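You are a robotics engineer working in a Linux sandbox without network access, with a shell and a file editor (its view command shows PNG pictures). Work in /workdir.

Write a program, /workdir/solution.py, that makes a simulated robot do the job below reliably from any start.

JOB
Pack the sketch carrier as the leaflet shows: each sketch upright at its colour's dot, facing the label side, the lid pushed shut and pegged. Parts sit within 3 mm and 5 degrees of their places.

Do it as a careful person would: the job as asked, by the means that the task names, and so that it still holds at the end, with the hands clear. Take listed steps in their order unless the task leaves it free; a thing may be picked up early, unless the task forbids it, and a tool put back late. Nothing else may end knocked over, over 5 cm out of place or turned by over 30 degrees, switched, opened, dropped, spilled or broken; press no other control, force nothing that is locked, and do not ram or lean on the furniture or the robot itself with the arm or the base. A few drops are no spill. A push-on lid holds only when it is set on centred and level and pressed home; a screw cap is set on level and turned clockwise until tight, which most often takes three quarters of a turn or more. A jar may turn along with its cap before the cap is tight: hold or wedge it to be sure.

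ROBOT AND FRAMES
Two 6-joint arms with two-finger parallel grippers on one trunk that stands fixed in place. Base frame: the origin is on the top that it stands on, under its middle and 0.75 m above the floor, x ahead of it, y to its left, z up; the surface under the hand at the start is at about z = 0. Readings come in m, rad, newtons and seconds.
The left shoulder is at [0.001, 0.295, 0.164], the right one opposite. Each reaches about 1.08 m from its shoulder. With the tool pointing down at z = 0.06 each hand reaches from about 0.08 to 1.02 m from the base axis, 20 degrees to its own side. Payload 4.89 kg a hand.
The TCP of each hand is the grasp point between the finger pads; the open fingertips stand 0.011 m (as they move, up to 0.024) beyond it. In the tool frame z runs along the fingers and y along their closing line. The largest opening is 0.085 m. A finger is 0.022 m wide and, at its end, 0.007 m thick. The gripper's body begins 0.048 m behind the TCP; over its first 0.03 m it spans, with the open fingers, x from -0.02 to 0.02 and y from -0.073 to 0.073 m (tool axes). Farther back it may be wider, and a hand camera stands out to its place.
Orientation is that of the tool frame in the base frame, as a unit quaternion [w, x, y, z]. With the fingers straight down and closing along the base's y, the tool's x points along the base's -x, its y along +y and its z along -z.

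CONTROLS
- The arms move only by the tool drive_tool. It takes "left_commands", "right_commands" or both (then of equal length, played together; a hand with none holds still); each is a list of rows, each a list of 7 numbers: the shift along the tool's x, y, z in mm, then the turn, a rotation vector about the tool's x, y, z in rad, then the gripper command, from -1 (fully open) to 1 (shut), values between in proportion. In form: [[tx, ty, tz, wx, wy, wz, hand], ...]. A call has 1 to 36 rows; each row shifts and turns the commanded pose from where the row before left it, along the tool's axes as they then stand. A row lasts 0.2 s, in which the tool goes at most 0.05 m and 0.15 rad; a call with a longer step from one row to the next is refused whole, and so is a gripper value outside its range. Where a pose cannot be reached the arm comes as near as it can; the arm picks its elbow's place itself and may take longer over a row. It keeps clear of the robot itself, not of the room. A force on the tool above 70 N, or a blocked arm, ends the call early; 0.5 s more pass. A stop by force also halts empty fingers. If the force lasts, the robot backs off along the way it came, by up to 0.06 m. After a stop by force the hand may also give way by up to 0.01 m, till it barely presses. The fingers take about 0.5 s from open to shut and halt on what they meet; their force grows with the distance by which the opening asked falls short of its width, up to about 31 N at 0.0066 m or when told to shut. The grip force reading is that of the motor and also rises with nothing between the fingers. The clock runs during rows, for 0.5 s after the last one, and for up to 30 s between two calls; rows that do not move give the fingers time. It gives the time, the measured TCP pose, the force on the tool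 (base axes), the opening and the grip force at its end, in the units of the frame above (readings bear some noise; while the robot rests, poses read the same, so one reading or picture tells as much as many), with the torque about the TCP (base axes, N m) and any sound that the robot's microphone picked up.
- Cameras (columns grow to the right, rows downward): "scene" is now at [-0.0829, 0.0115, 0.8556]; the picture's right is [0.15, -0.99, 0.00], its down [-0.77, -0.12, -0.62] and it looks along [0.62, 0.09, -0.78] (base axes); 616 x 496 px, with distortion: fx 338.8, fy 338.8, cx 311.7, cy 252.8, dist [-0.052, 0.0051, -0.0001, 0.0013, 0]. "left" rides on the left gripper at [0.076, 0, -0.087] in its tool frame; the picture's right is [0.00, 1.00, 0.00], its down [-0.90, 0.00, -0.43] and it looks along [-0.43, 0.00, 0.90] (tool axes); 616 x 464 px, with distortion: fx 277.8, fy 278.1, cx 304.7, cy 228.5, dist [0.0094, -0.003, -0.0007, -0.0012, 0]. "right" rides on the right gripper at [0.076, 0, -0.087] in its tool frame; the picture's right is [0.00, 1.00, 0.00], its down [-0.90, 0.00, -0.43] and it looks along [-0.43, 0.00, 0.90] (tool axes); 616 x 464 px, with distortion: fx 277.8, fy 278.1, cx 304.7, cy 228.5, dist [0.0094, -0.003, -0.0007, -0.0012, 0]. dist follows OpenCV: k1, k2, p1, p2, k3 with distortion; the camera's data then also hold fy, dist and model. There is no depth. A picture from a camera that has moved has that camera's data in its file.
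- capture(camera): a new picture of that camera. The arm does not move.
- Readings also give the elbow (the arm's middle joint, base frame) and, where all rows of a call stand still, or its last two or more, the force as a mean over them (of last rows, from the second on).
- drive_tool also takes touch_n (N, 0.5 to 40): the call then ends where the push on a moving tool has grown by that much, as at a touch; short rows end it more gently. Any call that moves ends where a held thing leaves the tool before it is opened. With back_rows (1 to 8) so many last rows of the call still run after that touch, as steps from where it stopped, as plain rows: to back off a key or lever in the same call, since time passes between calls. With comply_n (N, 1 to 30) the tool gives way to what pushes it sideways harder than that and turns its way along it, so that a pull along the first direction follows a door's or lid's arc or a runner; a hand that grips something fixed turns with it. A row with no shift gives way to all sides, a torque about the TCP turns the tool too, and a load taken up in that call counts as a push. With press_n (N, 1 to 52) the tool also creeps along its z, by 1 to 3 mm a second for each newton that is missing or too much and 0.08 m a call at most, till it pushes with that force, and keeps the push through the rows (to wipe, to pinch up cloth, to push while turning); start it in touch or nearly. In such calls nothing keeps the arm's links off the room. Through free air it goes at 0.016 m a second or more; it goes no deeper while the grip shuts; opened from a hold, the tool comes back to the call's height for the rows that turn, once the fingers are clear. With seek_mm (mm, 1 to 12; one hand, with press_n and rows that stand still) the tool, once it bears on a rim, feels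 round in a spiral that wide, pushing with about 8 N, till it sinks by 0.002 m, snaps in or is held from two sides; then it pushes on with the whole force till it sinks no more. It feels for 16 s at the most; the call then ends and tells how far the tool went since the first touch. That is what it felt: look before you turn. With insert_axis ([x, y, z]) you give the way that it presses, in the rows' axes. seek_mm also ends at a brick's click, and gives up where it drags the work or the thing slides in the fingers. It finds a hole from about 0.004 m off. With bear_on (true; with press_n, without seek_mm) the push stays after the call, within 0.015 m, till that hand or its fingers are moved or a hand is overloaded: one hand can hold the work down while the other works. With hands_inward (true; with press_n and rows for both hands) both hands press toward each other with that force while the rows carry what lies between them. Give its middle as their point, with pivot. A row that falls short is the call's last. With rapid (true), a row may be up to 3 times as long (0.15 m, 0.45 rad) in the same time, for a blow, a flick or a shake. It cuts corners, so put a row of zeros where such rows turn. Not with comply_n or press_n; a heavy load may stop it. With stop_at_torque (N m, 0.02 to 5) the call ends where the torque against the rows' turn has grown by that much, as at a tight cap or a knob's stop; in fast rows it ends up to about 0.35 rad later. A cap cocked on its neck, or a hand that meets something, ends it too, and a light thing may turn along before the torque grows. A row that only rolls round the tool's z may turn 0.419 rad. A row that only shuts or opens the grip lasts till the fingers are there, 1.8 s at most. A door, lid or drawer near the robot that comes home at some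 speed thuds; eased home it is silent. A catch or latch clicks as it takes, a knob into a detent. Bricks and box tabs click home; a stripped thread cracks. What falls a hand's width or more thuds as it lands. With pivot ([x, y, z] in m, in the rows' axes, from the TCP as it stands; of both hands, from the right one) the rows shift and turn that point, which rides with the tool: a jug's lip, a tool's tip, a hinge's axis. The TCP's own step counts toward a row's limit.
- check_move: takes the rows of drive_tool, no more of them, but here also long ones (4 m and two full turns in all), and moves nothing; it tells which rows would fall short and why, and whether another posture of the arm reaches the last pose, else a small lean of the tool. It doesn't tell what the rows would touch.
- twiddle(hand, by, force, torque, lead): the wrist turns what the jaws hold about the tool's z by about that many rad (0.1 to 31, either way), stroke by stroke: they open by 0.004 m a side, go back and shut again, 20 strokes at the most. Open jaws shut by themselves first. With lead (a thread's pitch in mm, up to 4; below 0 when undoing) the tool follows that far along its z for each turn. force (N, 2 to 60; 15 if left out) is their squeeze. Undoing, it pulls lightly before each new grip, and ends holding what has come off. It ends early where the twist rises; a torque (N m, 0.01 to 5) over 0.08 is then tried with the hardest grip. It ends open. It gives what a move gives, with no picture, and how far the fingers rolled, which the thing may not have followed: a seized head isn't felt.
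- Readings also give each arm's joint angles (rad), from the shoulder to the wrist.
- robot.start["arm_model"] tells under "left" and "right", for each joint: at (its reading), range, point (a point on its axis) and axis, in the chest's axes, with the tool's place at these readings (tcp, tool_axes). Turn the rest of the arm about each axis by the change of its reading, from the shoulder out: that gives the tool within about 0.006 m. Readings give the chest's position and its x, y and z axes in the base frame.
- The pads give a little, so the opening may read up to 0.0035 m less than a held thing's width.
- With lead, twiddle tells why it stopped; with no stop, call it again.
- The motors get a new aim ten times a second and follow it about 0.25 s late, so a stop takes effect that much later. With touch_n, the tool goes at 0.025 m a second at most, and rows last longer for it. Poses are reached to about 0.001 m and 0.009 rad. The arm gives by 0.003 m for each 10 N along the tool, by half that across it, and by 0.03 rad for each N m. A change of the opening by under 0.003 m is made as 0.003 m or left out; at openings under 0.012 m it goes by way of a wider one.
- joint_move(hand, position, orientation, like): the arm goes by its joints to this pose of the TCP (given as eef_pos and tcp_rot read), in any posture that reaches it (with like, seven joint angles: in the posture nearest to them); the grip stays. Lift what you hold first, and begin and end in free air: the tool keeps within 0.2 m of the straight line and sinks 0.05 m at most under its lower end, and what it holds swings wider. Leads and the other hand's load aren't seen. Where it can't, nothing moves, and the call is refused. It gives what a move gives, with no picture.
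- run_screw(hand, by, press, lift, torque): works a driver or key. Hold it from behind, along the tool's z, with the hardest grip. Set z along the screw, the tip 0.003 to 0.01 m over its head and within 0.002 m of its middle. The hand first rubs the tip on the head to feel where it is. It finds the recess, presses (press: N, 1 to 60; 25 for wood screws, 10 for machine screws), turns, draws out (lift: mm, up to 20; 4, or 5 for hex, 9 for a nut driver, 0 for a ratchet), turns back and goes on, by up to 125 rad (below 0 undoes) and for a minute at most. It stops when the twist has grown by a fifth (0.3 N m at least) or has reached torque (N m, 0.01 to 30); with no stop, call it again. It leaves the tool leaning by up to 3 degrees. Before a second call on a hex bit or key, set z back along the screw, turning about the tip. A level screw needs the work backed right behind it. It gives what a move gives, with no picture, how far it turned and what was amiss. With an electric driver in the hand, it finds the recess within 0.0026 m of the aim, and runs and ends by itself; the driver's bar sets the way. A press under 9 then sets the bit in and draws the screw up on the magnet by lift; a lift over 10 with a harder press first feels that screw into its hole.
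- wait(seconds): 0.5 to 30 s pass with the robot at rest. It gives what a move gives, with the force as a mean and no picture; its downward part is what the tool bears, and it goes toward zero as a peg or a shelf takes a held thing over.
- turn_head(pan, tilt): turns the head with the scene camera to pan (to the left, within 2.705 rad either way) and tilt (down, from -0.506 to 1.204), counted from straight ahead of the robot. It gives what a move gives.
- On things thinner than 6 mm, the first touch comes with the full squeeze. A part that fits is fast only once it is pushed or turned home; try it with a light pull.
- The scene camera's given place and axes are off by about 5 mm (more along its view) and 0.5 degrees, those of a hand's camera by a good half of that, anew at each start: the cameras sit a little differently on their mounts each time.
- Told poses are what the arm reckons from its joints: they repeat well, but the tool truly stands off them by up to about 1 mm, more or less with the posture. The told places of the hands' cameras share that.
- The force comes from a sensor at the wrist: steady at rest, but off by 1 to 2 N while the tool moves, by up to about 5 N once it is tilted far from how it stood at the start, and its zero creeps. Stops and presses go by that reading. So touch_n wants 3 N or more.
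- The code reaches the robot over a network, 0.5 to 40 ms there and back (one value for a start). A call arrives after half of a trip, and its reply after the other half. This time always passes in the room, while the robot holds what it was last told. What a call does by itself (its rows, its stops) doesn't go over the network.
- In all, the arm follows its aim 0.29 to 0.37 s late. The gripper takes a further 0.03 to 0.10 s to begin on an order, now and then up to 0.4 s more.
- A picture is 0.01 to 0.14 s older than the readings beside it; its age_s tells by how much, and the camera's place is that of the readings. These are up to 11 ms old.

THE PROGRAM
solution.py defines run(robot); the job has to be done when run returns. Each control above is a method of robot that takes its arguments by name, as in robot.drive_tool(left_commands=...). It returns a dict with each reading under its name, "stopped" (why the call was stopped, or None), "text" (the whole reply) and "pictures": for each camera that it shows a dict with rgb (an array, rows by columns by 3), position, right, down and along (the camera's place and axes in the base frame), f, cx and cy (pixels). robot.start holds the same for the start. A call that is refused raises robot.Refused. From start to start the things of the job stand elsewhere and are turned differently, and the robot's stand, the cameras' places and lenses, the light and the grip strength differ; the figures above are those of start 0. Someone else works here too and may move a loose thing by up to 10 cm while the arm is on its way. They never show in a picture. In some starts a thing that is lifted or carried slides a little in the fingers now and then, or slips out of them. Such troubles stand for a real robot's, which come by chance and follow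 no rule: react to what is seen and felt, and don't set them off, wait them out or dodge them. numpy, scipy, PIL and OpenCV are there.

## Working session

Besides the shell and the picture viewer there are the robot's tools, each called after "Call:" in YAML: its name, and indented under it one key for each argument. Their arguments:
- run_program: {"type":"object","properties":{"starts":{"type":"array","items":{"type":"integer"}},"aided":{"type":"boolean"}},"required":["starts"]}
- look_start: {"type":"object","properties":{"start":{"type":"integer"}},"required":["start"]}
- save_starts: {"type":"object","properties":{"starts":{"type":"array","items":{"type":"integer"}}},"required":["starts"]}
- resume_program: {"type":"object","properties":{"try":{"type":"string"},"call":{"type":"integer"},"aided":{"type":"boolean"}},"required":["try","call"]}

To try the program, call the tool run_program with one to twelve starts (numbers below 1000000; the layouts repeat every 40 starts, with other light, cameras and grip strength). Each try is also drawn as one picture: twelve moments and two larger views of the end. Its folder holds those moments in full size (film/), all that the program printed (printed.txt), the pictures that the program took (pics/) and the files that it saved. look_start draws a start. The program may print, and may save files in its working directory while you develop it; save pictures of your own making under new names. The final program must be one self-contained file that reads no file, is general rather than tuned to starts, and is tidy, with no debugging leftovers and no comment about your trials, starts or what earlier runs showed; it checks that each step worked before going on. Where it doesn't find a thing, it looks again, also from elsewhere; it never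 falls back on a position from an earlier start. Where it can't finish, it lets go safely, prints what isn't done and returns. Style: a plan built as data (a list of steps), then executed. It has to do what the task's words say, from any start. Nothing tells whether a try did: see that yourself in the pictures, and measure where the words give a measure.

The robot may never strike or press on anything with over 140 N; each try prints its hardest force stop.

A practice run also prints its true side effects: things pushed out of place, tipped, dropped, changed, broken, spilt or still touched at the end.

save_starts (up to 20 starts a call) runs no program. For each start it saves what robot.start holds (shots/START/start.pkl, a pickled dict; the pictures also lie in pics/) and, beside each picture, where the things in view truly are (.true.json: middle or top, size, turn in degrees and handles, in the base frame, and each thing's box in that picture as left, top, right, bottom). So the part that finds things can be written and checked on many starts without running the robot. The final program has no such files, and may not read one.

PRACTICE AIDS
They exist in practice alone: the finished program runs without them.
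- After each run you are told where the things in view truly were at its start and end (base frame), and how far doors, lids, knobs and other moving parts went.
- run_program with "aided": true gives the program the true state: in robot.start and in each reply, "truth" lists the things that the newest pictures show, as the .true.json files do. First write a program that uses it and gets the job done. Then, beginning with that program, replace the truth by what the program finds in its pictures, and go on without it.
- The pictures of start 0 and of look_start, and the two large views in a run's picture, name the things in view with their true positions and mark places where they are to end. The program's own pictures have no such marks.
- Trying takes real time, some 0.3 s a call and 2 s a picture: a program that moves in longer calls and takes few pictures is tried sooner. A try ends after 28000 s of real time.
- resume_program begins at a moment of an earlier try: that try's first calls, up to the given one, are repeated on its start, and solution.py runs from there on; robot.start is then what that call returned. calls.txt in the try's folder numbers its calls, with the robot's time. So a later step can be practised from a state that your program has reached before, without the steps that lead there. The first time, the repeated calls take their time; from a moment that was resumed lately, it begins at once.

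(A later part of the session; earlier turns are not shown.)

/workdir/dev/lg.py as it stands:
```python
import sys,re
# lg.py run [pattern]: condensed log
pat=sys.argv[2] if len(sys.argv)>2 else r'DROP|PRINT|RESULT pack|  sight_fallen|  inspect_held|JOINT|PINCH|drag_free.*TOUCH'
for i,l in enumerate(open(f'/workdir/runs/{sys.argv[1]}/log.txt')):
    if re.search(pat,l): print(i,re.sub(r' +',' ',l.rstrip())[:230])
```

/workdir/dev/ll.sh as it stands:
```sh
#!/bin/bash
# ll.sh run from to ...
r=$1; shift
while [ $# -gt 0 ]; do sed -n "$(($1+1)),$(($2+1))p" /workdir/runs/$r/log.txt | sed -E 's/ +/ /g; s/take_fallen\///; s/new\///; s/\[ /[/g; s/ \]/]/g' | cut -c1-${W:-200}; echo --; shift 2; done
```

Call:
run_program:
  starts: [39,41,44,47,49,53,61,62,63,64,70,78]
  aided: false

```text
start 39: the program ran to its end; ended at 398 s after 320 calls; force stops 0; side effects: none; picture: runs/036_start39/film.png
truly, at the start (base frame, m): pink sea sketch middle [0.511, -0.22, 0.056], turned 90.0 degrees; yellow sea sketch middle [0.401, 0.355, 0.056], turned 90.0 degrees; blue sea sketch middle [0.401, -0.22, 0.056], turned 90.0 degrees; green sea sketch middle [0.511, 0.355, 0.056], turned 90.0 degrees; orange sea sketch middle [0.621, -0.22, 0.056], turned 90.0 degrees; purple sea sketch middle [0.621, 0.355, 0.056], turned 90.0 degrees; sliding lid middle [0.541, 0.182, 0.023], turned 6.0 degrees; locking peg middle [0.655, -0.044, 0.027], turned 148.0 degrees; sketch carrier middle [0.465, 0.006, 0.065], turned 90.0 degrees; sketch carrier work board middle [0.5, 0.05, 0.015], turned 90.0 degrees; sketch carrier leaflet middle [0.185, -0.007, 0.133], turned 91.0 degrees
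truly, at the end (base frame, m): pink sea sketch middle [0.524, -0.005, 0.062], turned 91.0 degrees; yellow sea sketch middle [0.504, -0.007, 0.062], turned 91.0 degrees; blue sea sketch middle [0.484, -0.008, 0.062], turned 91.0 degrees; green sea sketch middle [0.465, -0.008, 0.062], turned 91.0 degrees; orange sea sketch middle [0.444, -0.007, 0.062], turned 91.0 degrees; purple sea sketch middle [0.425, -0.008, 0.062], turned 91.0 degrees; sliding lid middle [0.474, 0.003, 0.122], turned 91.0 degrees; locking peg middle [0.473, 0.066, 0.113], turned 148.0 degrees
pack the orange sketch: it slipped out of the right hand
The carrier is packed, shut and pegged.

start 41: the program ran to its end; ended at 380 s after 296 calls; force stops 0; side effects: none; picture: runs/036_start41/film.png
truly, at the start (base frame, m): pink sea sketch middle [0.611, -0.17, 0.056], turned 90.0 degrees; yellow sea sketch middle [0.501, 0.405, 0.056], turned 90.0 degrees; blue sea sketch middle [0.501, -0.17, 0.056], turned 90.0 degrees; green sea sketch middle [0.611, 0.405, 0.056], turned 90.0 degrees; orange sea sketch middle [0.721, -0.17, 0.056], turned 90.0 degrees; purple sea sketch middle [0.721, 0.405, 0.056], turned 90.0 degrees; sliding lid middle [0.657, 0.242, 0.023], turned 12.0 degrees; locking peg middle [0.662, -0.047, 0.027], turned -44.0 degrees; sketch carrier middle [0.565, 0.056, 0.065], turned 90.0 degrees; sketch carrier leaflet middle [0.318, 0.184, 0.133], turned 91.0 degrees; sketch carrier work board middle [0.6, 0.1, 0.015], turned 90.0 degrees
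truly, at the end (base frame, m): pink sea sketch middle [0.628, 0.044, 0.062], turned 93.0 degrees; yellow sea sketch middle [0.609, 0.044, 0.062], turned 92.0 degrees; blue sea sketch middle [0.589, 0.042, 0.062], turned 92.0 degrees; green sea sketch middle [0.569, 0.042, 0.062], turned 92.0 degrees; orange sea sketch middle [0.548, 0.04, 0.062], turned 92.0 degrees; purple sea sketch middle [0.529, 0.04, 0.062], turned 92.0 degrees; sliding lid middle [0.578, 0.051, 0.122], turned 92.0 degrees; locking peg middle [0.576, 0.115, 0.113], turned -45.0 degrees; sketch carrier leaflet middle [0.318, 0.184, 0.133], turned 91.0 degrees
The carrier is packed, shut and pegged.

start 44: the program ran to its end; ended at 382 s after 296 calls; force stops 0; side effects: none; picture: runs/036_start44/film.png
truly, at the start (base frame, m): pink sea sketch middle [0.561, -0.22, 0.056], turned 90.0 degrees; yellow sea sketch middle [0.451, 0.355, 0.056], turned 90.0 degrees; blue sea sketch middle [0.451, -0.22, 0.056], turned 90.0 degrees; green sea sketch middle [0.561, 0.355, 0.056], turned 90.0 degrees; orange sea sketch middle [0.671, -0.22, 0.056], turned 90.0 degrees; purple sea sketch middle [0.671, 0.355, 0.056], turned 90.0 degrees; sliding lid middle [0.638, 0.186, 0.023], turned 90.0 degrees; locking peg middle [0.621, -0.153, 0.027], turned 161.0 degrees; sketch carrier middle [0.515, 0.006, 0.065], turned 90.0 degrees; sketch carrier work board middle [0.55, 0.05, 0.015], turned 90.0 degrees; sketch carrier leaflet middle [0.226, -0.047, 0.133], turned 84.0 degrees
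truly, at the end (base frame, m): pink sea sketch middle [0.572, -0.006, 0.062], turned 92.0 degrees; yellow sea sketch middle [0.551, -0.008, 0.062], turned 92.0 degrees; blue sea sketch middle [0.531, -0.007, 0.062], turned 92.0 degrees; green sea sketch middle [0.511, -0.008, 0.062], turned 92.0 degrees; orange sea sketch middle [0.491, -0.01, 0.062], turned 92.0 degrees; purple sea sketch middle [0.471, -0.009, 0.062], turned 92.0 degrees; sliding lid middle [0.521, 0.001, 0.122], turned 92.0 degrees; locking peg middle [0.519, 0.065, 0.113], turned 161.0 degrees; sketch carrier leaflet middle [0.229, -0.04, 0.133], turned 84.0 degrees
The carrier is packed, shut and pegged.

start 47: the program ran to its end; ended at 377 s after 296 calls; force stops 0; side effects: none; picture: runs/036_start47/film.png
truly, at the start (base frame, m): pink sea sketch middle [0.511, -0.22, 0.056], turned 90.0 degrees; yellow sea sketch middle [0.401, 0.355, 0.056], turned 90.0 degrees; blue sea sketch middle [0.401, -0.22, 0.056], turned 90.0 degrees; green sea sketch middle [0.511, 0.355, 0.056], turned 90.0 degrees; orange sea sketch middle [0.621, -0.22, 0.056], turned 90.0 degrees; purple sea sketch middle [0.621, 0.355, 0.056], turned 90.0 degrees; sliding lid middle [0.588, 0.186, 0.023], turned 90.0 degrees; locking peg middle [0.634, -0.13, 0.027], turned 83.0 degrees; sketch carrier middle [0.465, 0.006, 0.065], turned 90.0 degrees; sketch carrier work board middle [0.5, 0.05, 0.015], turned 90.0 degrees; sketch carrier leaflet middle [0.178, 0.081, 0.133], turned 91.0 degrees
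truly, at the end (base frame, m): pink sea sketch middle [0.523, -0.005, 0.062], turned 92.0 degrees; yellow sea sketch middle [0.503, -0.006, 0.062], turned 92.0 degrees; blue sea sketch middle [0.483, -0.006, 0.062], turned 92.0 degrees; green sea sketch middle [0.463, -0.007, 0.062], turned 92.0 degrees; orange sea sketch middle [0.443, -0.007, 0.062], turned 92.0 degrees; purple sea sketch middle [0.424, -0.008, 0.062], turned 92.0 degrees; sliding lid middle [0.473, 0.003, 0.122], turned 92.0 degrees; locking peg middle [0.472, 0.066, 0.113], turned 81.0 degrees; sketch carrier leaflet middle [0.201, 0.086, 0.133], turned 85.0 degrees
The carrier is packed, shut and pegged.

start 49: the program ran to its end; ended at 377 s after 296 calls; force stops 0; side effects: none; picture: runs/036_start49/film.png
truly, at the start (base frame, m): pink sea sketch middle [0.611, -0.27, 0.056], turned 90.0 degrees; yellow sea sketch middle [0.501, 0.305, 0.056], turned 90.0 degrees; blue sea sketch middle [0.501, -0.27, 0.056], turned 90.0 degrees; green sea sketch middle [0.611, 0.305, 0.056], turned 90.0 degrees; orange sea sketch middle [0.721, -0.27, 0.056], turned 90.0 degrees; purple sea sketch middle [0.721, 0.305, 0.056], turned 90.0 degrees; sliding lid middle [0.688, 0.136, 0.023], turned 90.0 degrees; locking peg middle [0.681, -0.148, 0.027], turned 28.0 degrees; sketch carrier middle [0.565, -0.044, 0.065], turned 90.0 degrees; sketch carrier work board middle [0.6, 0.0, 0.015], turned 90.0 degrees; sketch carrier leaflet middle [0.303, 0.004, 0.133], turned 92.0 degrees
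truly, at the end (base frame, m): pink sea sketch middle [0.625, -0.057, 0.062], turned 92.0 degrees; yellow sea sketch middle [0.605, -0.057, 0.062], turned 92.0 degrees; blue sea sketch middle [0.585, -0.058, 0.062], turned 92.0 degrees; green sea sketch middle [0.565, -0.058, 0.062], turned 92.0 degrees; orange sea sketch middle [0.545, -0.058, 0.062], turned 92.0 degrees; purple sea sketch middle [0.526, -0.058, 0.062], turned 92.0 degrees; sliding lid middle [0.576, -0.048, 0.122], turned 92.0 degrees; locking peg middle [0.573, 0.015, 0.113], turned 166.0 degrees
The carrier is packed, shut and pegged.

start 53: the program ran to its end; ended at 733 s after 579 calls; force stops 0; side effects: none; picture: runs/036_start53/film.png
truly, at the start (base frame, m): pink sea sketch middle [0.611, -0.17, 0.056], turned 90.0 degrees; yellow sea sketch middle [0.501, 0.405, 0.056], turned 90.0 degrees; blue sea sketch middle [0.501, -0.17, 0.056], turned 90.0 degrees; green sea sketch middle [0.611, 0.405, 0.056], turned 90.0 degrees; orange sea sketch middle [0.721, -0.17, 0.056], turned 90.0 degrees; purple sea sketch middle [0.721, 0.405, 0.056], turned 90.0 degrees; sliding lid middle [0.692, 0.25, 0.023], turned 176.0 degrees; locking peg middle [0.694, -0.076, 0.027], turned -45.0 degrees; sketch carrier middle [0.565, 0.056, 0.065], turned 90.0 degrees; sketch carrier work board middle [0.6, 0.1, 0.015], turned 90.0 degrees; sketch carrier leaflet middle [0.307, -0.025, 0.133], turned 90.0 degrees
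truly, at the end (base frame, m): pink sea sketch middle [0.655, 0.056, 0.062], turned 90.0 degrees; yellow sea sketch middle [0.64, 0.042, 0.075], turned 0.0 degrees; blue sea sketch middle [0.614, 0.056, 0.062], turned 90.0 degrees; green sea sketch middle [0.594, 0.056, 0.062], turned 90.0 degrees; orange sea sketch middle [0.574, 0.055, 0.062], turned 90.0 degrees; purple sea sketch middle [0.554, 0.056, 0.062], turned 90.0 degrees; sliding lid middle [0.602, 0.158, 0.121], turned 92.0 degrees; locking peg middle [0.694, -0.076, 0.027], turned -45.0 degrees; sketch carrier leaflet middle [0.307, -0.025, 0.133], turned 90.0 degrees
pack the yellow sketch: it slipped out of the left hand
slide the lid shut: it isn't shut
slide the lid shut: the carrier's dots don't show
slide the lid shut: it isn't shut
slide the lid shut: it isn't shut
slide the lid shut: it isn't shut
slide the lid shut: it isn't shut
slide the lid shut: the carrier's dots don't show
slide the lid shut: it isn't shut
slide the lid shut: it isn't shut
Not done: slide the lid shut; peg the lid; take the hands away

start 61: the program ran to its end; ended at 372 s after 296 calls; force stops 0; side effects: none; picture: runs/036_start61/film.png
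truly, at the start (base frame, m): pink sea sketch middle [0.511, -0.27, 0.056], turned 90.0 degrees; yellow sea sketch middle [0.401, 0.305, 0.056], turned 90.0 degrees; blue sea sketch middle [0.401, -0.27, 0.056], turned 90.0 degrees; green sea sketch middle [0.511, 0.305, 0.056], turned 90.0 degrees; orange sea sketch middle [0.621, -0.27, 0.056], turned 90.0 degrees; purple sea sketch middle [0.621, 0.305, 0.056], turned 90.0 degrees; sliding lid middle [0.588, 0.136, 0.023], turned 90.0 degrees; locking peg middle [0.541, -0.182, 0.027], turned -162.0 degrees; sketch carrier middle [0.465, -0.044, 0.065], turned 90.0 degrees; sketch carrier work board middle [0.5, 0.0, 0.015], turned 90.0 degrees; sketch carrier leaflet middle [0.195, 0.099, 0.133], turned 91.0 degrees
truly, at the end (base frame, m): pink sea sketch middle [0.524, -0.055, 0.062], turned 92.0 degrees; yellow sea sketch middle [0.505, -0.057, 0.062], turned 92.0 degrees; blue sea sketch middle [0.485, -0.057, 0.062], turned 92.0 degrees; green sea sketch middle [0.464, -0.058, 0.062], turned 92.0 degrees; orange sea sketch middle [0.444, -0.059, 0.062], turned 92.0 degrees; purple sea sketch middle [0.425, -0.059, 0.062], turned 92.0 degrees; sliding lid middle [0.474, -0.048, 0.122], turned 92.0 degrees; locking peg middle [0.472, 0.015, 0.113], turned -163.0 degrees; sketch carrier leaflet middle [0.205, 0.1, 0.133], turned 89.0 degrees
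The carrier is packed, shut and pegged.

start 62: the program ran to its end; ended at 373 s after 296 calls; force stops 0; side effects: none; picture: runs/036_start62/film.png
truly, at the start (base frame, m): pink sea sketch middle [0.561, -0.22, 0.056], turned 90.0 degrees; yellow sea sketch middle [0.451, 0.355, 0.056], turned 90.0 degrees; blue sea sketch middle [0.451, -0.22, 0.056], turned 90.0 degrees; green sea sketch middle [0.561, 0.355, 0.056], turned 90.0 degrees; orange sea sketch middle [0.671, -0.22, 0.056], turned 90.0 degrees; purple sea sketch middle [0.671, 0.355, 0.056], turned 90.0 degrees; sliding lid middle [0.657, 0.19, 0.023], turned 163.0 degrees; locking peg middle [0.725, -0.14, 0.016], turned -107.0 degrees; sketch carrier middle [0.515, 0.006, 0.065], turned 90.0 degrees; sketch carrier work board middle [0.55, 0.05, 0.015], turned 90.0 degrees; sketch carrier leaflet middle [0.227, 0.099, 0.133], turned 89.0 degrees
truly, at the end (base frame, m): pink sea sketch middle [0.571, -0.008, 0.062], turned 91.0 degrees; yellow sea sketch middle [0.551, -0.007, 0.062], turned 91.0 degrees; blue sea sketch middle [0.531, -0.008, 0.062], turned 91.0 degrees; green sea sketch middle [0.511, -0.009, 0.062], turned 91.0 degrees; orange sea sketch middle [0.491, -0.01, 0.062], turned 91.0 degrees; purple sea sketch middle [0.471, -0.01, 0.062], turned 91.0 degrees; sliding lid middle [0.521, 0.001, 0.122], turned 91.0 degrees; locking peg middle [0.52, 0.064, 0.113], turned 168.0 degrees; sketch carrier leaflet middle [0.23, 0.099, 0.133], turned 89.0 degrees
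The carrier is packed, shut and pegged.

start 63: the program ran to its end; ended at 372 s after 296 calls; force stops 0; side effects: none; picture: runs/036_start63/film.png
truly, at the start (base frame, m): pink sea sketch middle [0.611, -0.32, 0.056], turned 90.0 degrees; yellow sea sketch middle [0.501, 0.255, 0.056], turned 90.0 degrees; blue sea sketch middle [0.501, -0.32, 0.056], turned 90.0 degrees; green sea sketch middle [0.611, 0.255, 0.056], turned 90.0 degrees; orange sea sketch middle [0.721, -0.32, 0.056], turned 90.0 degrees; purple sea sketch middle [0.721, 0.255, 0.056], turned 90.0 degrees; sliding lid middle [0.688, 0.086, 0.023], turned 90.0 degrees; locking peg middle [0.731, -0.138, 0.027], turned 146.0 degrees; sketch carrier leaflet middle [0.274, -0.048, 0.133], turned 85.0 degrees; sketch carrier middle [0.565, -0.094, 0.065], turned 90.0 degrees; sketch carrier work board middle [0.6, -0.05, 0.015], turned 90.0 degrees
truly, at the end (base frame, m): pink sea sketch middle [0.624, -0.104, 0.062], turned 92.0 degrees; yellow sea sketch middle [0.604, -0.105, 0.062], turned 92.0 degrees; blue sea sketch middle [0.584, -0.106, 0.062], turned 92.0 degrees; green sea sketch middle [0.565, -0.107, 0.062], turned 92.0 degrees; orange sea sketch middle [0.544, -0.108, 0.062], turned 92.0 degrees; purple sea sketch middle [0.524, -0.108, 0.062], turned 92.0 degrees; sliding lid middle [0.574, -0.097, 0.122], turned 92.0 degrees; sketch carrier leaflet middle [0.274, -0.048, 0.133], turned 85.0 degrees
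The carrier is packed, shut and pegged.

start 64: the program ran to its end; ended at 796 s after 542 calls; force stops 0; side effects: none; picture: runs/036_start64/film.png
truly, at the start (base frame, m): pink sea sketch middle [0.611, -0.17, 0.056], turned 90.0 degrees; yellow sea sketch middle [0.501, 0.405, 0.056], turned 90.0 degrees; blue sea sketch middle [0.501, -0.17, 0.056], turned 90.0 degrees; green sea sketch middle [0.611, 0.405, 0.056], turned 90.0 degrees; orange sea sketch middle [0.721, -0.17, 0.056], turned 90.0 degrees; purple sea sketch middle [0.721, 0.405, 0.056], turned 90.0 degrees; sliding lid middle [0.731, 0.242, 0.023], turned 175.0 degrees; locking peg middle [0.661, -0.071, 0.027], turned -27.0 degrees; sketch carrier middle [0.565, 0.056, 0.065], turned 90.0 degrees; sketch carrier work board middle [0.6, 0.1, 0.015], turned 90.0 degrees; sketch carrier leaflet middle [0.274, 0.0, 0.133], turned 82.0 degrees
truly, at the end (base frame, m): pink sea sketch middle [0.622, 0.044, 0.062], turned 91.0 degrees; yellow sea sketch middle [0.602, 0.044, 0.062], turned 91.0 degrees; blue sea sketch middle [0.582, 0.043, 0.062], turned 91.0 degrees; green sea sketch middle [0.562, 0.044, 0.062], turned 91.0 degrees; orange sea sketch middle [0.542, 0.042, 0.062], turned 91.0 degrees; purple sea sketch middle [0.522, 0.042, 0.062], turned 91.0 degrees; sliding lid middle [0.572, 0.053, 0.122], turned 91.0 degrees; locking peg middle [0.721, -0.078, 0.018], turned 77.0 degrees
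peg the lid: it slipped out of the right hand
peg the lid: it can't be laid down
peg the lid: it can't be laid down
peg the lid: it can't be laid down
peg the lid: it can't be laid down
peg the lid: it slipped out of the right hand
peg the lid: it can't be laid down
peg the lid: it can't be laid down
peg the lid: it can't be laid down
Not done: peg the lid; take the hands away

start 70: the program ran to its end; ended at 406 s after 317 calls; force stops 0; side effects: none; picture: runs/036_start70/film.png
truly, at the start (base frame, m): pink sea sketch middle [0.561, -0.17, 0.056], turned 90.0 degrees; yellow sea sketch middle [0.451, 0.405, 0.056], turned 90.0 degrees; blue sea sketch middle [0.451, -0.17, 0.056], turned 90.0 degrees; green sea sketch middle [0.561, 0.405, 0.056], turned 90.0 degrees; orange sea sketch middle [0.671, -0.17, 0.056], turned 90.0 degrees; purple sea sketch middle [0.671, 0.405, 0.056], turned 90.0 degrees; sliding lid middle [0.638, 0.236, 0.023], turned 90.0 degrees; locking peg middle [0.622, -0.065, 0.027], turned 5.0 degrees; sketch carrier middle [0.515, 0.056, 0.065], turned 90.0 degrees; sketch carrier work board middle [0.55, 0.1, 0.015], turned 90.0 degrees; sketch carrier leaflet middle [0.239, -0.007, 0.133], turned 84.0 degrees
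truly, at the end (base frame, m): pink sea sketch middle [0.571, 0.045, 0.062], turned 91.0 degrees; yellow sea sketch middle [0.551, 0.044, 0.062], turned 91.0 degrees; blue sea sketch middle [0.531, 0.043, 0.062], turned 91.0 degrees; green sea sketch middle [0.512, 0.044, 0.062], turned 91.0 degrees; orange sea sketch middle [0.491, 0.043, 0.062], turned 91.0 degrees; purple sea sketch middle [0.471, 0.043, 0.062], turned 91.0 degrees; sliding lid middle [0.521, 0.053, 0.122], turned 91.0 degrees
slide the lid shut: the fingers missed it
The carrier is packed, shut and pegged.

start 78: the program ran to its end; ended at 383 s after 295 calls; force stops 0; side effects: none; picture: runs/036_start78/film.png
truly, at the start (base frame, m): pink sea sketch middle [0.511, -0.22, 0.056], turned 90.0 degrees; yellow sea sketch middle [0.401, 0.355, 0.056], turned 90.0 degrees; blue sea sketch middle [0.401, -0.22, 0.056], turned 90.0 degrees; green sea sketch middle [0.511, 0.355, 0.056], turned 90.0 degrees; orange sea sketch middle [0.621, -0.22, 0.056], turned 90.0 degrees; purple sea sketch middle [0.621, 0.355, 0.056], turned 90.0 degrees; sliding lid middle [0.562, 0.187, 0.023], turned 78.0 degrees; locking peg middle [0.568, -0.073, 0.027], turned -104.0 degrees; sketch carrier middle [0.465, 0.006, 0.065], turned 90.0 degrees; sketch carrier work board middle [0.5, 0.05, 0.015], turned 90.0 degrees
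truly, at the end (base frame, m): pink sea sketch middle [0.523, -0.006, 0.062], turned 92.0 degrees; yellow sea sketch middle [0.503, -0.007, 0.062], turned 92.0 degrees; blue sea sketch middle [0.483, -0.008, 0.062], turned 92.0 degrees; green sea sketch middle [0.464, -0.007, 0.062], turned 92.0 degrees; orange sea sketch middle [0.443, -0.009, 0.062], turned 92.0 degrees; purple sea sketch middle [0.423, -0.01, 0.062], turned 92.0 degrees; sliding lid middle [0.473, 0.001, 0.122], turned 92.0 degrees; locking peg middle [0.47, 0.065, 0.113], turned -11.0 degrees
The carrier is packed, shut and pegged.
```

```bash
cd /workdir; n=$(grep -n "left the tool" runs/036_start53/log.txt | head -1 | cut -d: -f1); W=170 dev/ll.sh 036_start53 $((n-4)) $((n+14)); python3 dev/lg.py 036_start64 'PRINT|  locate_peg|  sight_peg|CHECK|left the tool' | head -20
```

```text
 93.6 l take_standing/take/reach_for [500.9 404.7 106.] e[0. -0. -0.1] r[0. 0.2 0.] F[0. -0.1 0.3] gap40.3 
 95.3 l take_standing/take [500.9 404.7 106.] e[-0.2 -0. 0.] r[0. 0.2 0.] F[-0.3 -0.3 0.7] gap2.9 
 97.2 l take_standing/lift [500.9 404.7 240.] e[-0.1 -0.3 -0.1] r[0. 0.2 0.] F[-0.9 0.1 -0.7] gap2.9 
 99.9 l insert_sketch/watch_carrier [597. 40.1 240.] e[0. -0.4 -0.3] r[0.1 0.1 0.] F[-0.3 -0.5 -0.4] gap0.0 stopped in row 13 (left hand): the held thing left the tool; t
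PRINT pack the yellow sketch: it slipped out of the left hand
 101.6 l clear_hands/clear/release [597. 39.7 239.7] e[0. 0.2 0.] r[0. 0. 0.] F[-0.5 -0.3 -0.3] gap9.9 
 103.3 l clear_hands/clear/release [597.1 39.6 279.7] e[0. 0.5 0.2] r[0. 0. 0.] F[-0.2 -0.8 -0.5] gap9.9 
 106.7 l clear_hands/clear/park [360. 340. 380.] e[-0.1 -1. 0.1] r[0. -0.2 -0.2] F[-0.1 -0.2 -0.4] gap9.9 
 110.6 l sketch_is_packed/watch_carrier [596.9 56.6 240.] e[0.4 0.8 0.2] r[-0.1 0.1 0.] F[0. -0.5 0.] gap9.9 
 PIC 22 left sketch_is_packed/watch_carrier TRUTH 
 fit_carrier 6 [565.6 55.3 0.] y0.4 t0.0,0.0
 edge contrast 24
 edge_shows True
===== pack the blue sketch
 PIC 23 scene sketch_spots/pictures/scene TRUTH 
 spot_sketch blue [509.8 -165.1 56.] | [1595.7 158.2 56.] | [-3.7 291.9 56.] | [114.3 -271.9 56.] | [15.3 -19.8 56.] | [-13. -505. 56.] | [1386.2 -742.1 56.]
 114.3 l locate_standing/sight_standing/park [360. 340. 380.] e[-0.7 -0.4 0.3] r[-0.2 -0. 0.4] F[-0.3 -0.3 -0.6] gap9.9 
 117.6 r take_standing/locate_standing/sight_standing [419.8 -195.1 210.] e[-0.8 0.1 -0.2] r[0.2 0. 0.3] F[0. 0.2 0.7] gap14.4 
 PIC 24 right take_standing/locate_standing/sight_standing TRUTH 
--
272  sight_peg [660.4 -71.7 35.3] a[ 0. 0. 100.]
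276  locate_peg right merit 28.9 open 26 axis [ 0. 0. -100.] held [-3.5 -0. 17.5] back [ -0. -0. 100.]
280  371.2 r peg_lid/take_peg/lift [660.5 -75.2 240. ] e[-0. -0.2 -0. ] r[-0.2 -0. 0.1] F[-0.4 -0.2 0.4] gap0.0 stopped in row 8 (right hand): the held thing left the tool; the commanded pose is now the thud
281 PRINT peg the lid: it slipped out of the right hand
298  sight_peg [710.3 -87.4 19. ] a[-99.2 12.4 0. ]
302  locate_peg right merit 9.7 open 26 axis [-100. 0. -0.] held [ 0. 0. 17.5] back [ -0. -0. 100.]
307 PRINT peg the lid: it can't be laid down
326  sight_peg [710.6 -83.4 19. ] a[-99.2 12.5 0. ]
330  locate_peg right merit 6.3 open 42 axis [ 0. 100. -0.] held [ 0. 8. 17.5] back [ -0. -0. 100.]
335 PRINT peg the lid: it can't be laid down
355  sight_peg [710. -83.2 19. ] a[-99.3 12. 0. ]
359  locate_peg right merit -26.6 open 26 axis [-100. 0. -0.] held [ 7. -0. 20.9] back [ 3.1 25.7 96.6]
364 PRINT peg the lid: it can't be laid down
383  sight_peg [710.9 -84.7 19. ] a[-99.1 13.2 0. ]
387  locate_peg right merit -36.2 open 42 axis [ -0. 100. -0.] held [-7. 8. 17.5] back [ -0. -0. 100.]
392 PRINT peg the lid: it can't be laid down
411  sight_peg [711.1 -84.6 19. ] a[-99.3 11.5 0. ]
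415  locate_peg right merit -40.8 open 26 axis [-100. -0. -0.] held [-7. -0. 20.9] back [ -3. -25.7 96.6]
419  620.9 r peg_lid/take_peg/lift [717.4 -90.8 240. ] e[ -0.2 -0.5 -17.9] r[0.4 0. 0. ] F[ 0.1 -0.6 0.6] gap0.0 stopped in row 9 (right hand): the held thing left the tool; the commanded pose is now the thud
420 PRINT peg the lid: it slipped out of the right hand
```

View /workdir/runs/036_start53/film.png

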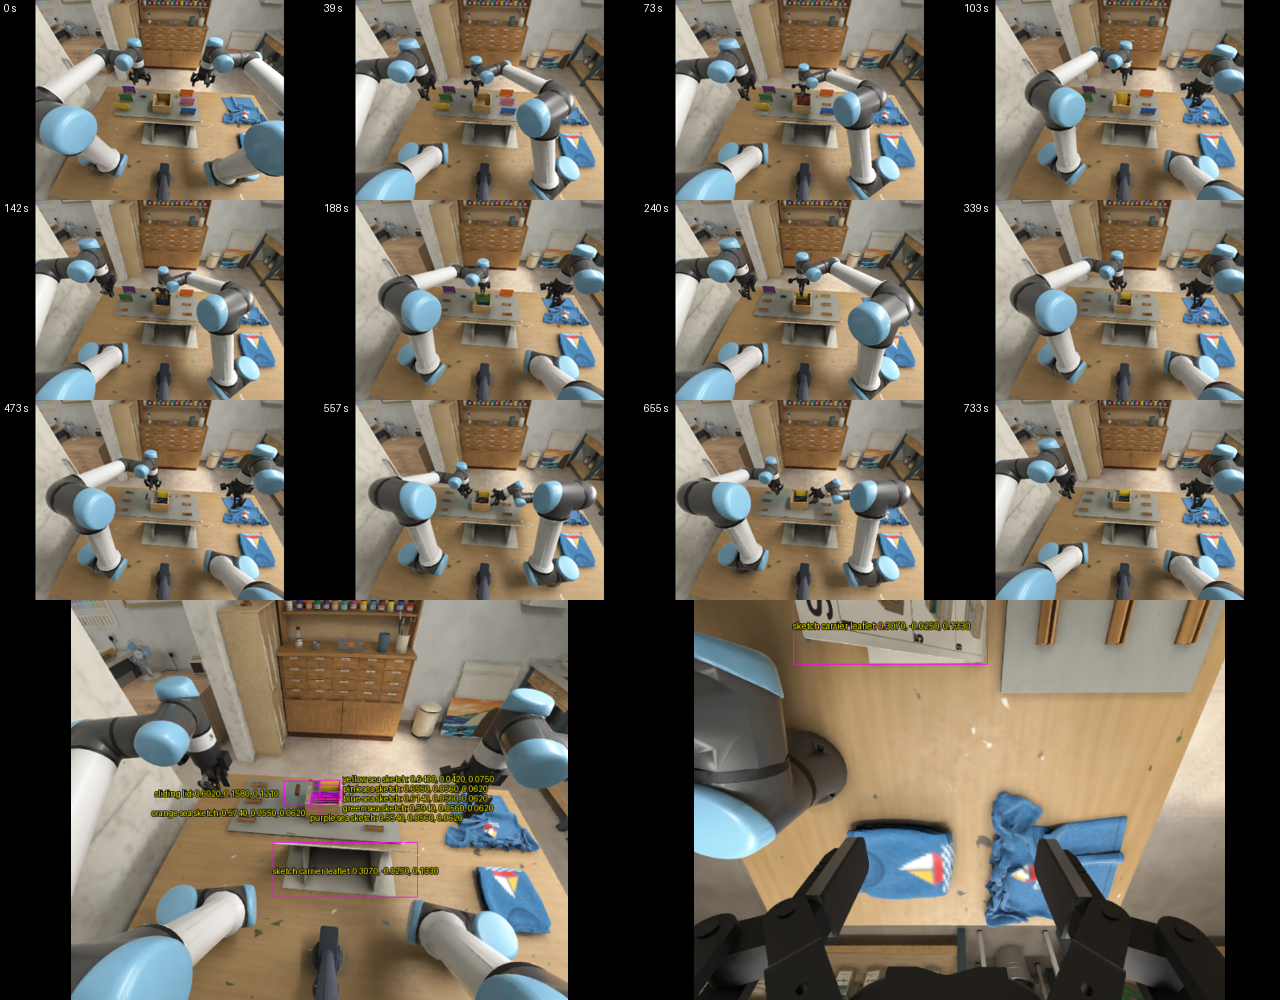

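```bash
cd /workdir; wc -l src/*.py; cat src/a_head.py src/b_view.py
```

```text
  107 src/a_head.py
  165 src/b_view.py
  106 src/c_carrier.py
  244 src/d_sketch.py
   82 src/e_lid.py
   76 src/f_peg.py
   79 src/g_arm.py
  169 src/h_hand.py
   92 src/i_job.py
   64 src/j_room.py
  127 src/k_sketches.py
  278 src/l_fallen.py
  295 src/m_lidpeg.py
   46 src/n_plan.py
 1930 total
"""Packs six sketches into their carrier, slides the lid shut and pegs it."""
import contextlib
import itertools
from collections import namedtuple

import cv2
import numpy as np
from scipy.optimize import least_squares
from scipy.spatial.transform import Rotation

# Sizes of the parts, in metres. Places on the carrier are in its own frame:
# the origin is under its middle, x points to the label, y to the rail with the dots.
BOARD_Z = 0.011
RIM_Z = 0.120
RAIL_Z = 0.1105
CARRIER_HALF = 0.076
DOT_Y = 0.0665
DOT_RADIUS = 0.0043
SLOT_Y = -0.0065
SEAT_Z = 0.017
HOLE_Y = 0.0655
SKETCH_LENGTH, SKETCH_HEIGHT, SKETCH_THICKNESS = 0.125, 0.090, 0.003
STAND_TOP_Z = 0.031

# A paint is a list of (lowest hue, highest hue, least saturation), hues in degrees.
# slot: place along the carrier; tint: log ratio of the dot's colour to that of the wood.
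Colour = namedtuple("Colour", "slot tint paint")
COLOURS = {
    "pink": Colour(0.050, (0.12, -0.22, 0.41), [(315, 361, 0.22)]),
    "yellow": Colour(0.030, (0.14, 0.21, -0.52), [(39, 72, 0.64), (49, 72, 0.42)]),
    "blue": Colour(0.010, (-1.12, -0.29, 0.58), [(195, 235, 0.26)]),
    "green": Colour(-0.010, (-0.96, -0.12, -0.16), [(88, 165, 0.24)]),
    "orange": Colour(-0.030, (0.12, -0.33, -0.82), [(13, 26, 0.67), (14, 22.5, 0.5)]),
    "purple": Colour(-0.050, (-0.54, -0.71, 0.35), [(245, 312, 0.24)]),
}

UP = np.array([0.0, 0.0, 1.0])
FINGERS_DOWN = np.diag([-1.0, 1.0, -1.0])


# ---------------------------------------------------------------- geometry

def about(axis, degrees):
    return Rotation.from_euler(axis, degrees, degrees=True).as_matrix()


def turned(vector):
    return Rotation.from_rotvec(vector).as_matrix()


def turn_of(matrix):
    return Rotation.from_matrix(matrix).as_rotvec()


def unit(vector):
    return vector / np.linalg.norm(vector, axis=-1, keepdims=True)


def wrapped(degrees):
    return (degrees + 180.0) % 360.0 - 180.0


def heading(vector):
    return np.degrees(np.arctan2(vector[1], vector[0]))


class Pose:
    """A frame: its origin and its axes (columns) in the parent frame."""

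    def __init__(self, origin, axes=np.eye(3)):
        self.origin = np.array(origin, float)
        self.axes = np.array(axes, float)

    def __mul__(self, other):
        return Pose(self.point(other.origin), self.axes @ other.axes)

    def point(self, points):
        return np.asarray(points, float) @ self.axes.T + self.origin

    def inverse(self):
        return Pose(-self.origin @ self.axes, self.axes.T)

    def shifted(self, vector):
        return Pose(self.origin + vector, self.axes)

    def raised(self, height):
        return self.shifted(UP * height)

    def at_height(self, z):
        return self.raised(z - self.origin[2])

    def backed(self, distance):
        return self * Pose(-UP * distance)

    def nudged(self, change):
        """Shifted and turned along and about its own axes."""
        return self * Pose(change[:3], turned(change[3:]))

    @property
    def yaw(self):
        return heading(self.axes[:, 0])


def flat_pose(x, y, yaw, z=0.0):
    return Pose([x, y, z], about("z", yaw))


# ---------------------------------------------------------------- pictures

class View:
    """A picture with its camera; mount corrects the camera's told pose and the arm's told height."""

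    def __init__(self, picture, mount=np.zeros(7)):
        self.rgb = np.asarray(picture["rgb"], np.float32)
        self.softened = cv2.GaussianBlur(self.rgb, (0, 0), 0.7)
        axes = np.array([picture["right"], picture["down"], picture["along"]], float).T
        self.told = Pose(picture["position"], Rotation.from_matrix(axes).as_matrix())
        self.remount(mount)
        self.focal = np.array([picture["f"], picture.get("fy", picture["f"])])
        self.centre = np.array([picture["cx"], picture["cy"]])
        self.dist = np.array(picture.get("dist", np.zeros(5)), float)

    def remount(self, mount):
        self.pose = self.told.nudged(mount[:6]).raised(mount[6])

    def project(self, points):
        local = self.pose.inverse().point(points)
        depth = np.maximum(local[..., 2], 1e-3)
        x, y = np.clip(local[..., 0] / depth, -3, 3), np.clip(local[..., 1] / depth, -3, 3)
        k1, k2, p1, p2, k3 = self.dist
        r = x * x + y * y
        gain = 1 + r * (k1 + r * (k2 + r * k3))
        bent = np.stack([x * gain + 2 * p1 * x * y + p2 * (r + 2 * x * x),
                         y * gain + 2 * p2 * x * y + p1 * (r + 2 * y * y)], -1)
        return bent * self.focal + self.centre

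    def rays(self, pixels):
        bent = (np.asarray(pixels, float).reshape(-1, 1, 2) - self.centre) / self.focal
        straight = cv2.undistortPoints(bent, np.eye(3), self.dist).reshape(-1, 2)
        return unit(np.c_[straight, np.ones(len(straight))]) @ self.pose.axes.T

    def onto(self, pixels, z):
        """Where the pixels' rays meet the level plane at height z."""
        rays = self.rays(pixels)
        reach = (z - self.pose.origin[2]) / np.minimum(rays[:, 2], -1e-3)
        return self.pose.origin + rays * reach[:, None]

    def inside(self, pixels, margin=2):
        size = np.array(self.rgb.shape[1::-1])
        return np.all((pixels >= margin) & (pixels <= size - 1 - margin), -1)

    def sample(self, pixels, image=None):
        """Values at a two-dimensional array of pixel places."""
        return cv2.remap(self.rgb if image is None else image, pixels.astype(np.float32), None, cv2.INTER_LINEAR)

    def patch(self, frame, half_x, half_y, step, image=None):
        """The picture laid onto a frame's x-y plane, and the point that each cell shows."""
        xs, ys = np.arange(-half_x, half_x + step / 2, step), np.arange(-half_y, half_y + step / 2, step)
        grid = np.meshgrid(xs, ys)
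        points = frame.point(np.stack([*grid, np.zeros_like(grid[0])], -1))
        return self.sample(self.project(points), image), points

    def painted(self, paint):
        """Which pixels have one of a paint's colours."""
        hue, saturation, value = cv2.split(cv2.cvtColor(self.softened, cv2.COLOR_RGB2HSV))
        return np.any([(hue >= low) & (hue <= high) & (saturation >= least) for low, high, least in paint], 0) & (value > 35)


def logged(rgb):
    return np.log(np.asarray(rgb, np.float32) + 8)


def ring(inner, outer):
    span = np.arange(-int(outer), int(outer) + 1)
    distance = np.hypot(*np.meshgrid(span, span))
    kernel = ((distance >= inner) & (distance <= outer)).astype(np.float32)
    return kernel / kernel.sum()


def peaks(score, least, count, spacing=5):
    """Rows and columns of the highest local maxima."""
    top = (score >= cv2.dilate(score, np.ones((spacing, spacing)))) & (score > least)
    places = np.argwhere(top)
    return places[np.argsort(-score[top])[:count]]


def blobs(mask, least, bridge=3):
    """The convex outline and the pixel count of each patch of a mask, the largest first."""
    joined = cv2.morphologyEx(mask.astype(np.uint8), cv2.MORPH_CLOSE, np.ones((bridge, bridge)))
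    joined = cv2.morphologyEx(joined, cv2.MORPH_OPEN, np.ones((2, 2)), anchor=(0, 0))
    contours, _ = cv2.findContours(joined, cv2.RETR_EXTERNAL, cv2.CHAIN_APPROX_SIMPLE)
    found = [(cv2.convexHull(contour)[:, 0].astype(np.float32), cv2.contourArea(contour)) for contour in contours]
    return sorted((blob for blob in found if blob[1] >= least), key=lambda blob: -blob[1])


def largest_quad(outline):
    corners = cv2.approxPolyDP(outline, 0.006 * cv2.arcLength(outline, True), True)[:, 0]
    quads = [np.array(quad) for quad in itertools.combinations(corners, 4)]
    return max(quads, key=cv2.contourArea) if quads else None


def rectangle_poses(view, quad, half_x, half_y):
    """The poses in which a rectangle would look like the quad."""
    model = np.array([[-half_x, -half_y, 0], [half_x, -half_y, 0], [half_x, half_y, 0], [-half_x, half_y, 0]])
    rays = view.rays(quad) @ view.pose.axes
    poses = []
    for first in (0, 1):
        seen = np.roll(rays[:, :2] / rays[:, 2:], first, 0)
        _, turns, shifts, _ = cv2.solvePnPGeneric(model, seen, np.eye(3), None, flags=cv2.SOLVEPNP_IPPE)
        for turn, shift in zip(turns, shifts):
            if np.isfinite(turn).all() and np.isfinite(shift).all():
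                pose = view.pose * Pose(shift.ravel(), turned(turn.ravel()))
                poses.append((np.abs(view.project(pose.point(model)) - np.roll(quad, first, 0)).max(), pose))
    return sorted(poses, key=lambda entry: entry[0])


def box_edges(half, eye, spacing, centre=(0, 0, 0)):
    """Points on those edges of a box that show from eye, and the edges' directions; all in its frame."""
    half, eye = np.array(half), eye - centre
    points, directions = [], []
    for along in range(3):
        across = [axis for axis in range(3) if axis != along]
        count = int(2 * half[along] / spacing)
        for signs in itertools.product((-1, 1), repeat=2):
            if count >= 2 and np.any(eye[across] * signs > half[across]):
                edge = np.zeros((count, 3))
                edge[:, across] = half[across] * signs
                edge[:, along] = ((np.arange(count) + 0.5) * 2 / count - 1) * half[along]
                points.append(edge + centre)
                directions.append(np.tile(np.eye(3)[along], (count, 1)))
    return np.concatenate(points), np.concatenate(directions)


def edge_strengths(view, pose, edges, offsets):
    """How sharply the picture changes across each edge point, at offsets (pixels) to either side."""
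    points, directions = edges
    at = view.project(pose.point(points))
    along = unit(view.project(pose.point(points + 0.001 * directions)) - at + 1e-9)
    across = along[:, ::-1] * [1, -1]
    places = at[:, None] + across[:, None] * offsets[:, None]
    change = sum(view.sample(places + (slide * along + 0.7 * across)[:, None])
                 - view.sample(places + (slide * along - 0.7 * across)[:, None]) for slide in (-1.2, 0, 1.2))
    return at, across, np.linalg.norm(change, axis=2) / 3 * view.inside(at, 4)[:, None]


def fit_edges(view, pose, edges_from, freedom, reaches=(4, 2.5, 1.5), faint=12.0):
    """Moves a pose till its model's edges lie on the picture's; also tells what share of them shows.

    freedom is how far the pose may be off along and about its own axes.
    """
    freedom = np.array(freedom, float)
    for reach in reaches:
        edges = edges_from(pose.inverse().point(view.pose.origin))
        offsets = np.arange(-reach - 0.5, reach + 0.6, 0.5)
        at, across, strength = edge_strengths(view, pose, edges, offsets)
        left, middle, right = strength[:, :-2], strength[:, 1:-1], strength[:, 2:]
        ridge = np.minimum(middle / faint, 1 + middle / faint / 20) * (middle >= left) * (middle >= right)
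        best = (np.arange(len(at)), np.argmax(ridge * np.exp(-0.5 * (offsets[1:-1] / reach) ** 2), 1))
        bend = np.minimum(left[best] - 2 * middle[best] + right[best], -1e-6)
        found = offsets[1:-1][best[1]] + np.clip(0.25 * (left[best] - right[best]) / bend, -0.5, 0.5)
        weight = np.minimum(ridge[best], 1) ** 2

        def misses(change):
            moved = view.project(pose.nudged(change * freedom).point(edges[0])) - at
            return np.r_[weight * (np.sum(moved * across, 1) - found), 0.3 * change]

        pose = pose.nudged(least_squares(misses, np.zeros(6), loss="cauchy", f_scale=0.2 * reach, max_nfev=12).x * freedom)
    strength = edge_strengths(view, pose, edges, np.array([-1.5, 0, 1.5]))[2]
    sharp = strength[:, 1] - np.minimum(strength[:, 0], strength[:, 2])
    return pose, np.mean(np.clip(2 * sharp / faint, 0, 1) * (strength[:, 1] >= 0.8 * strength.max(1)))
```

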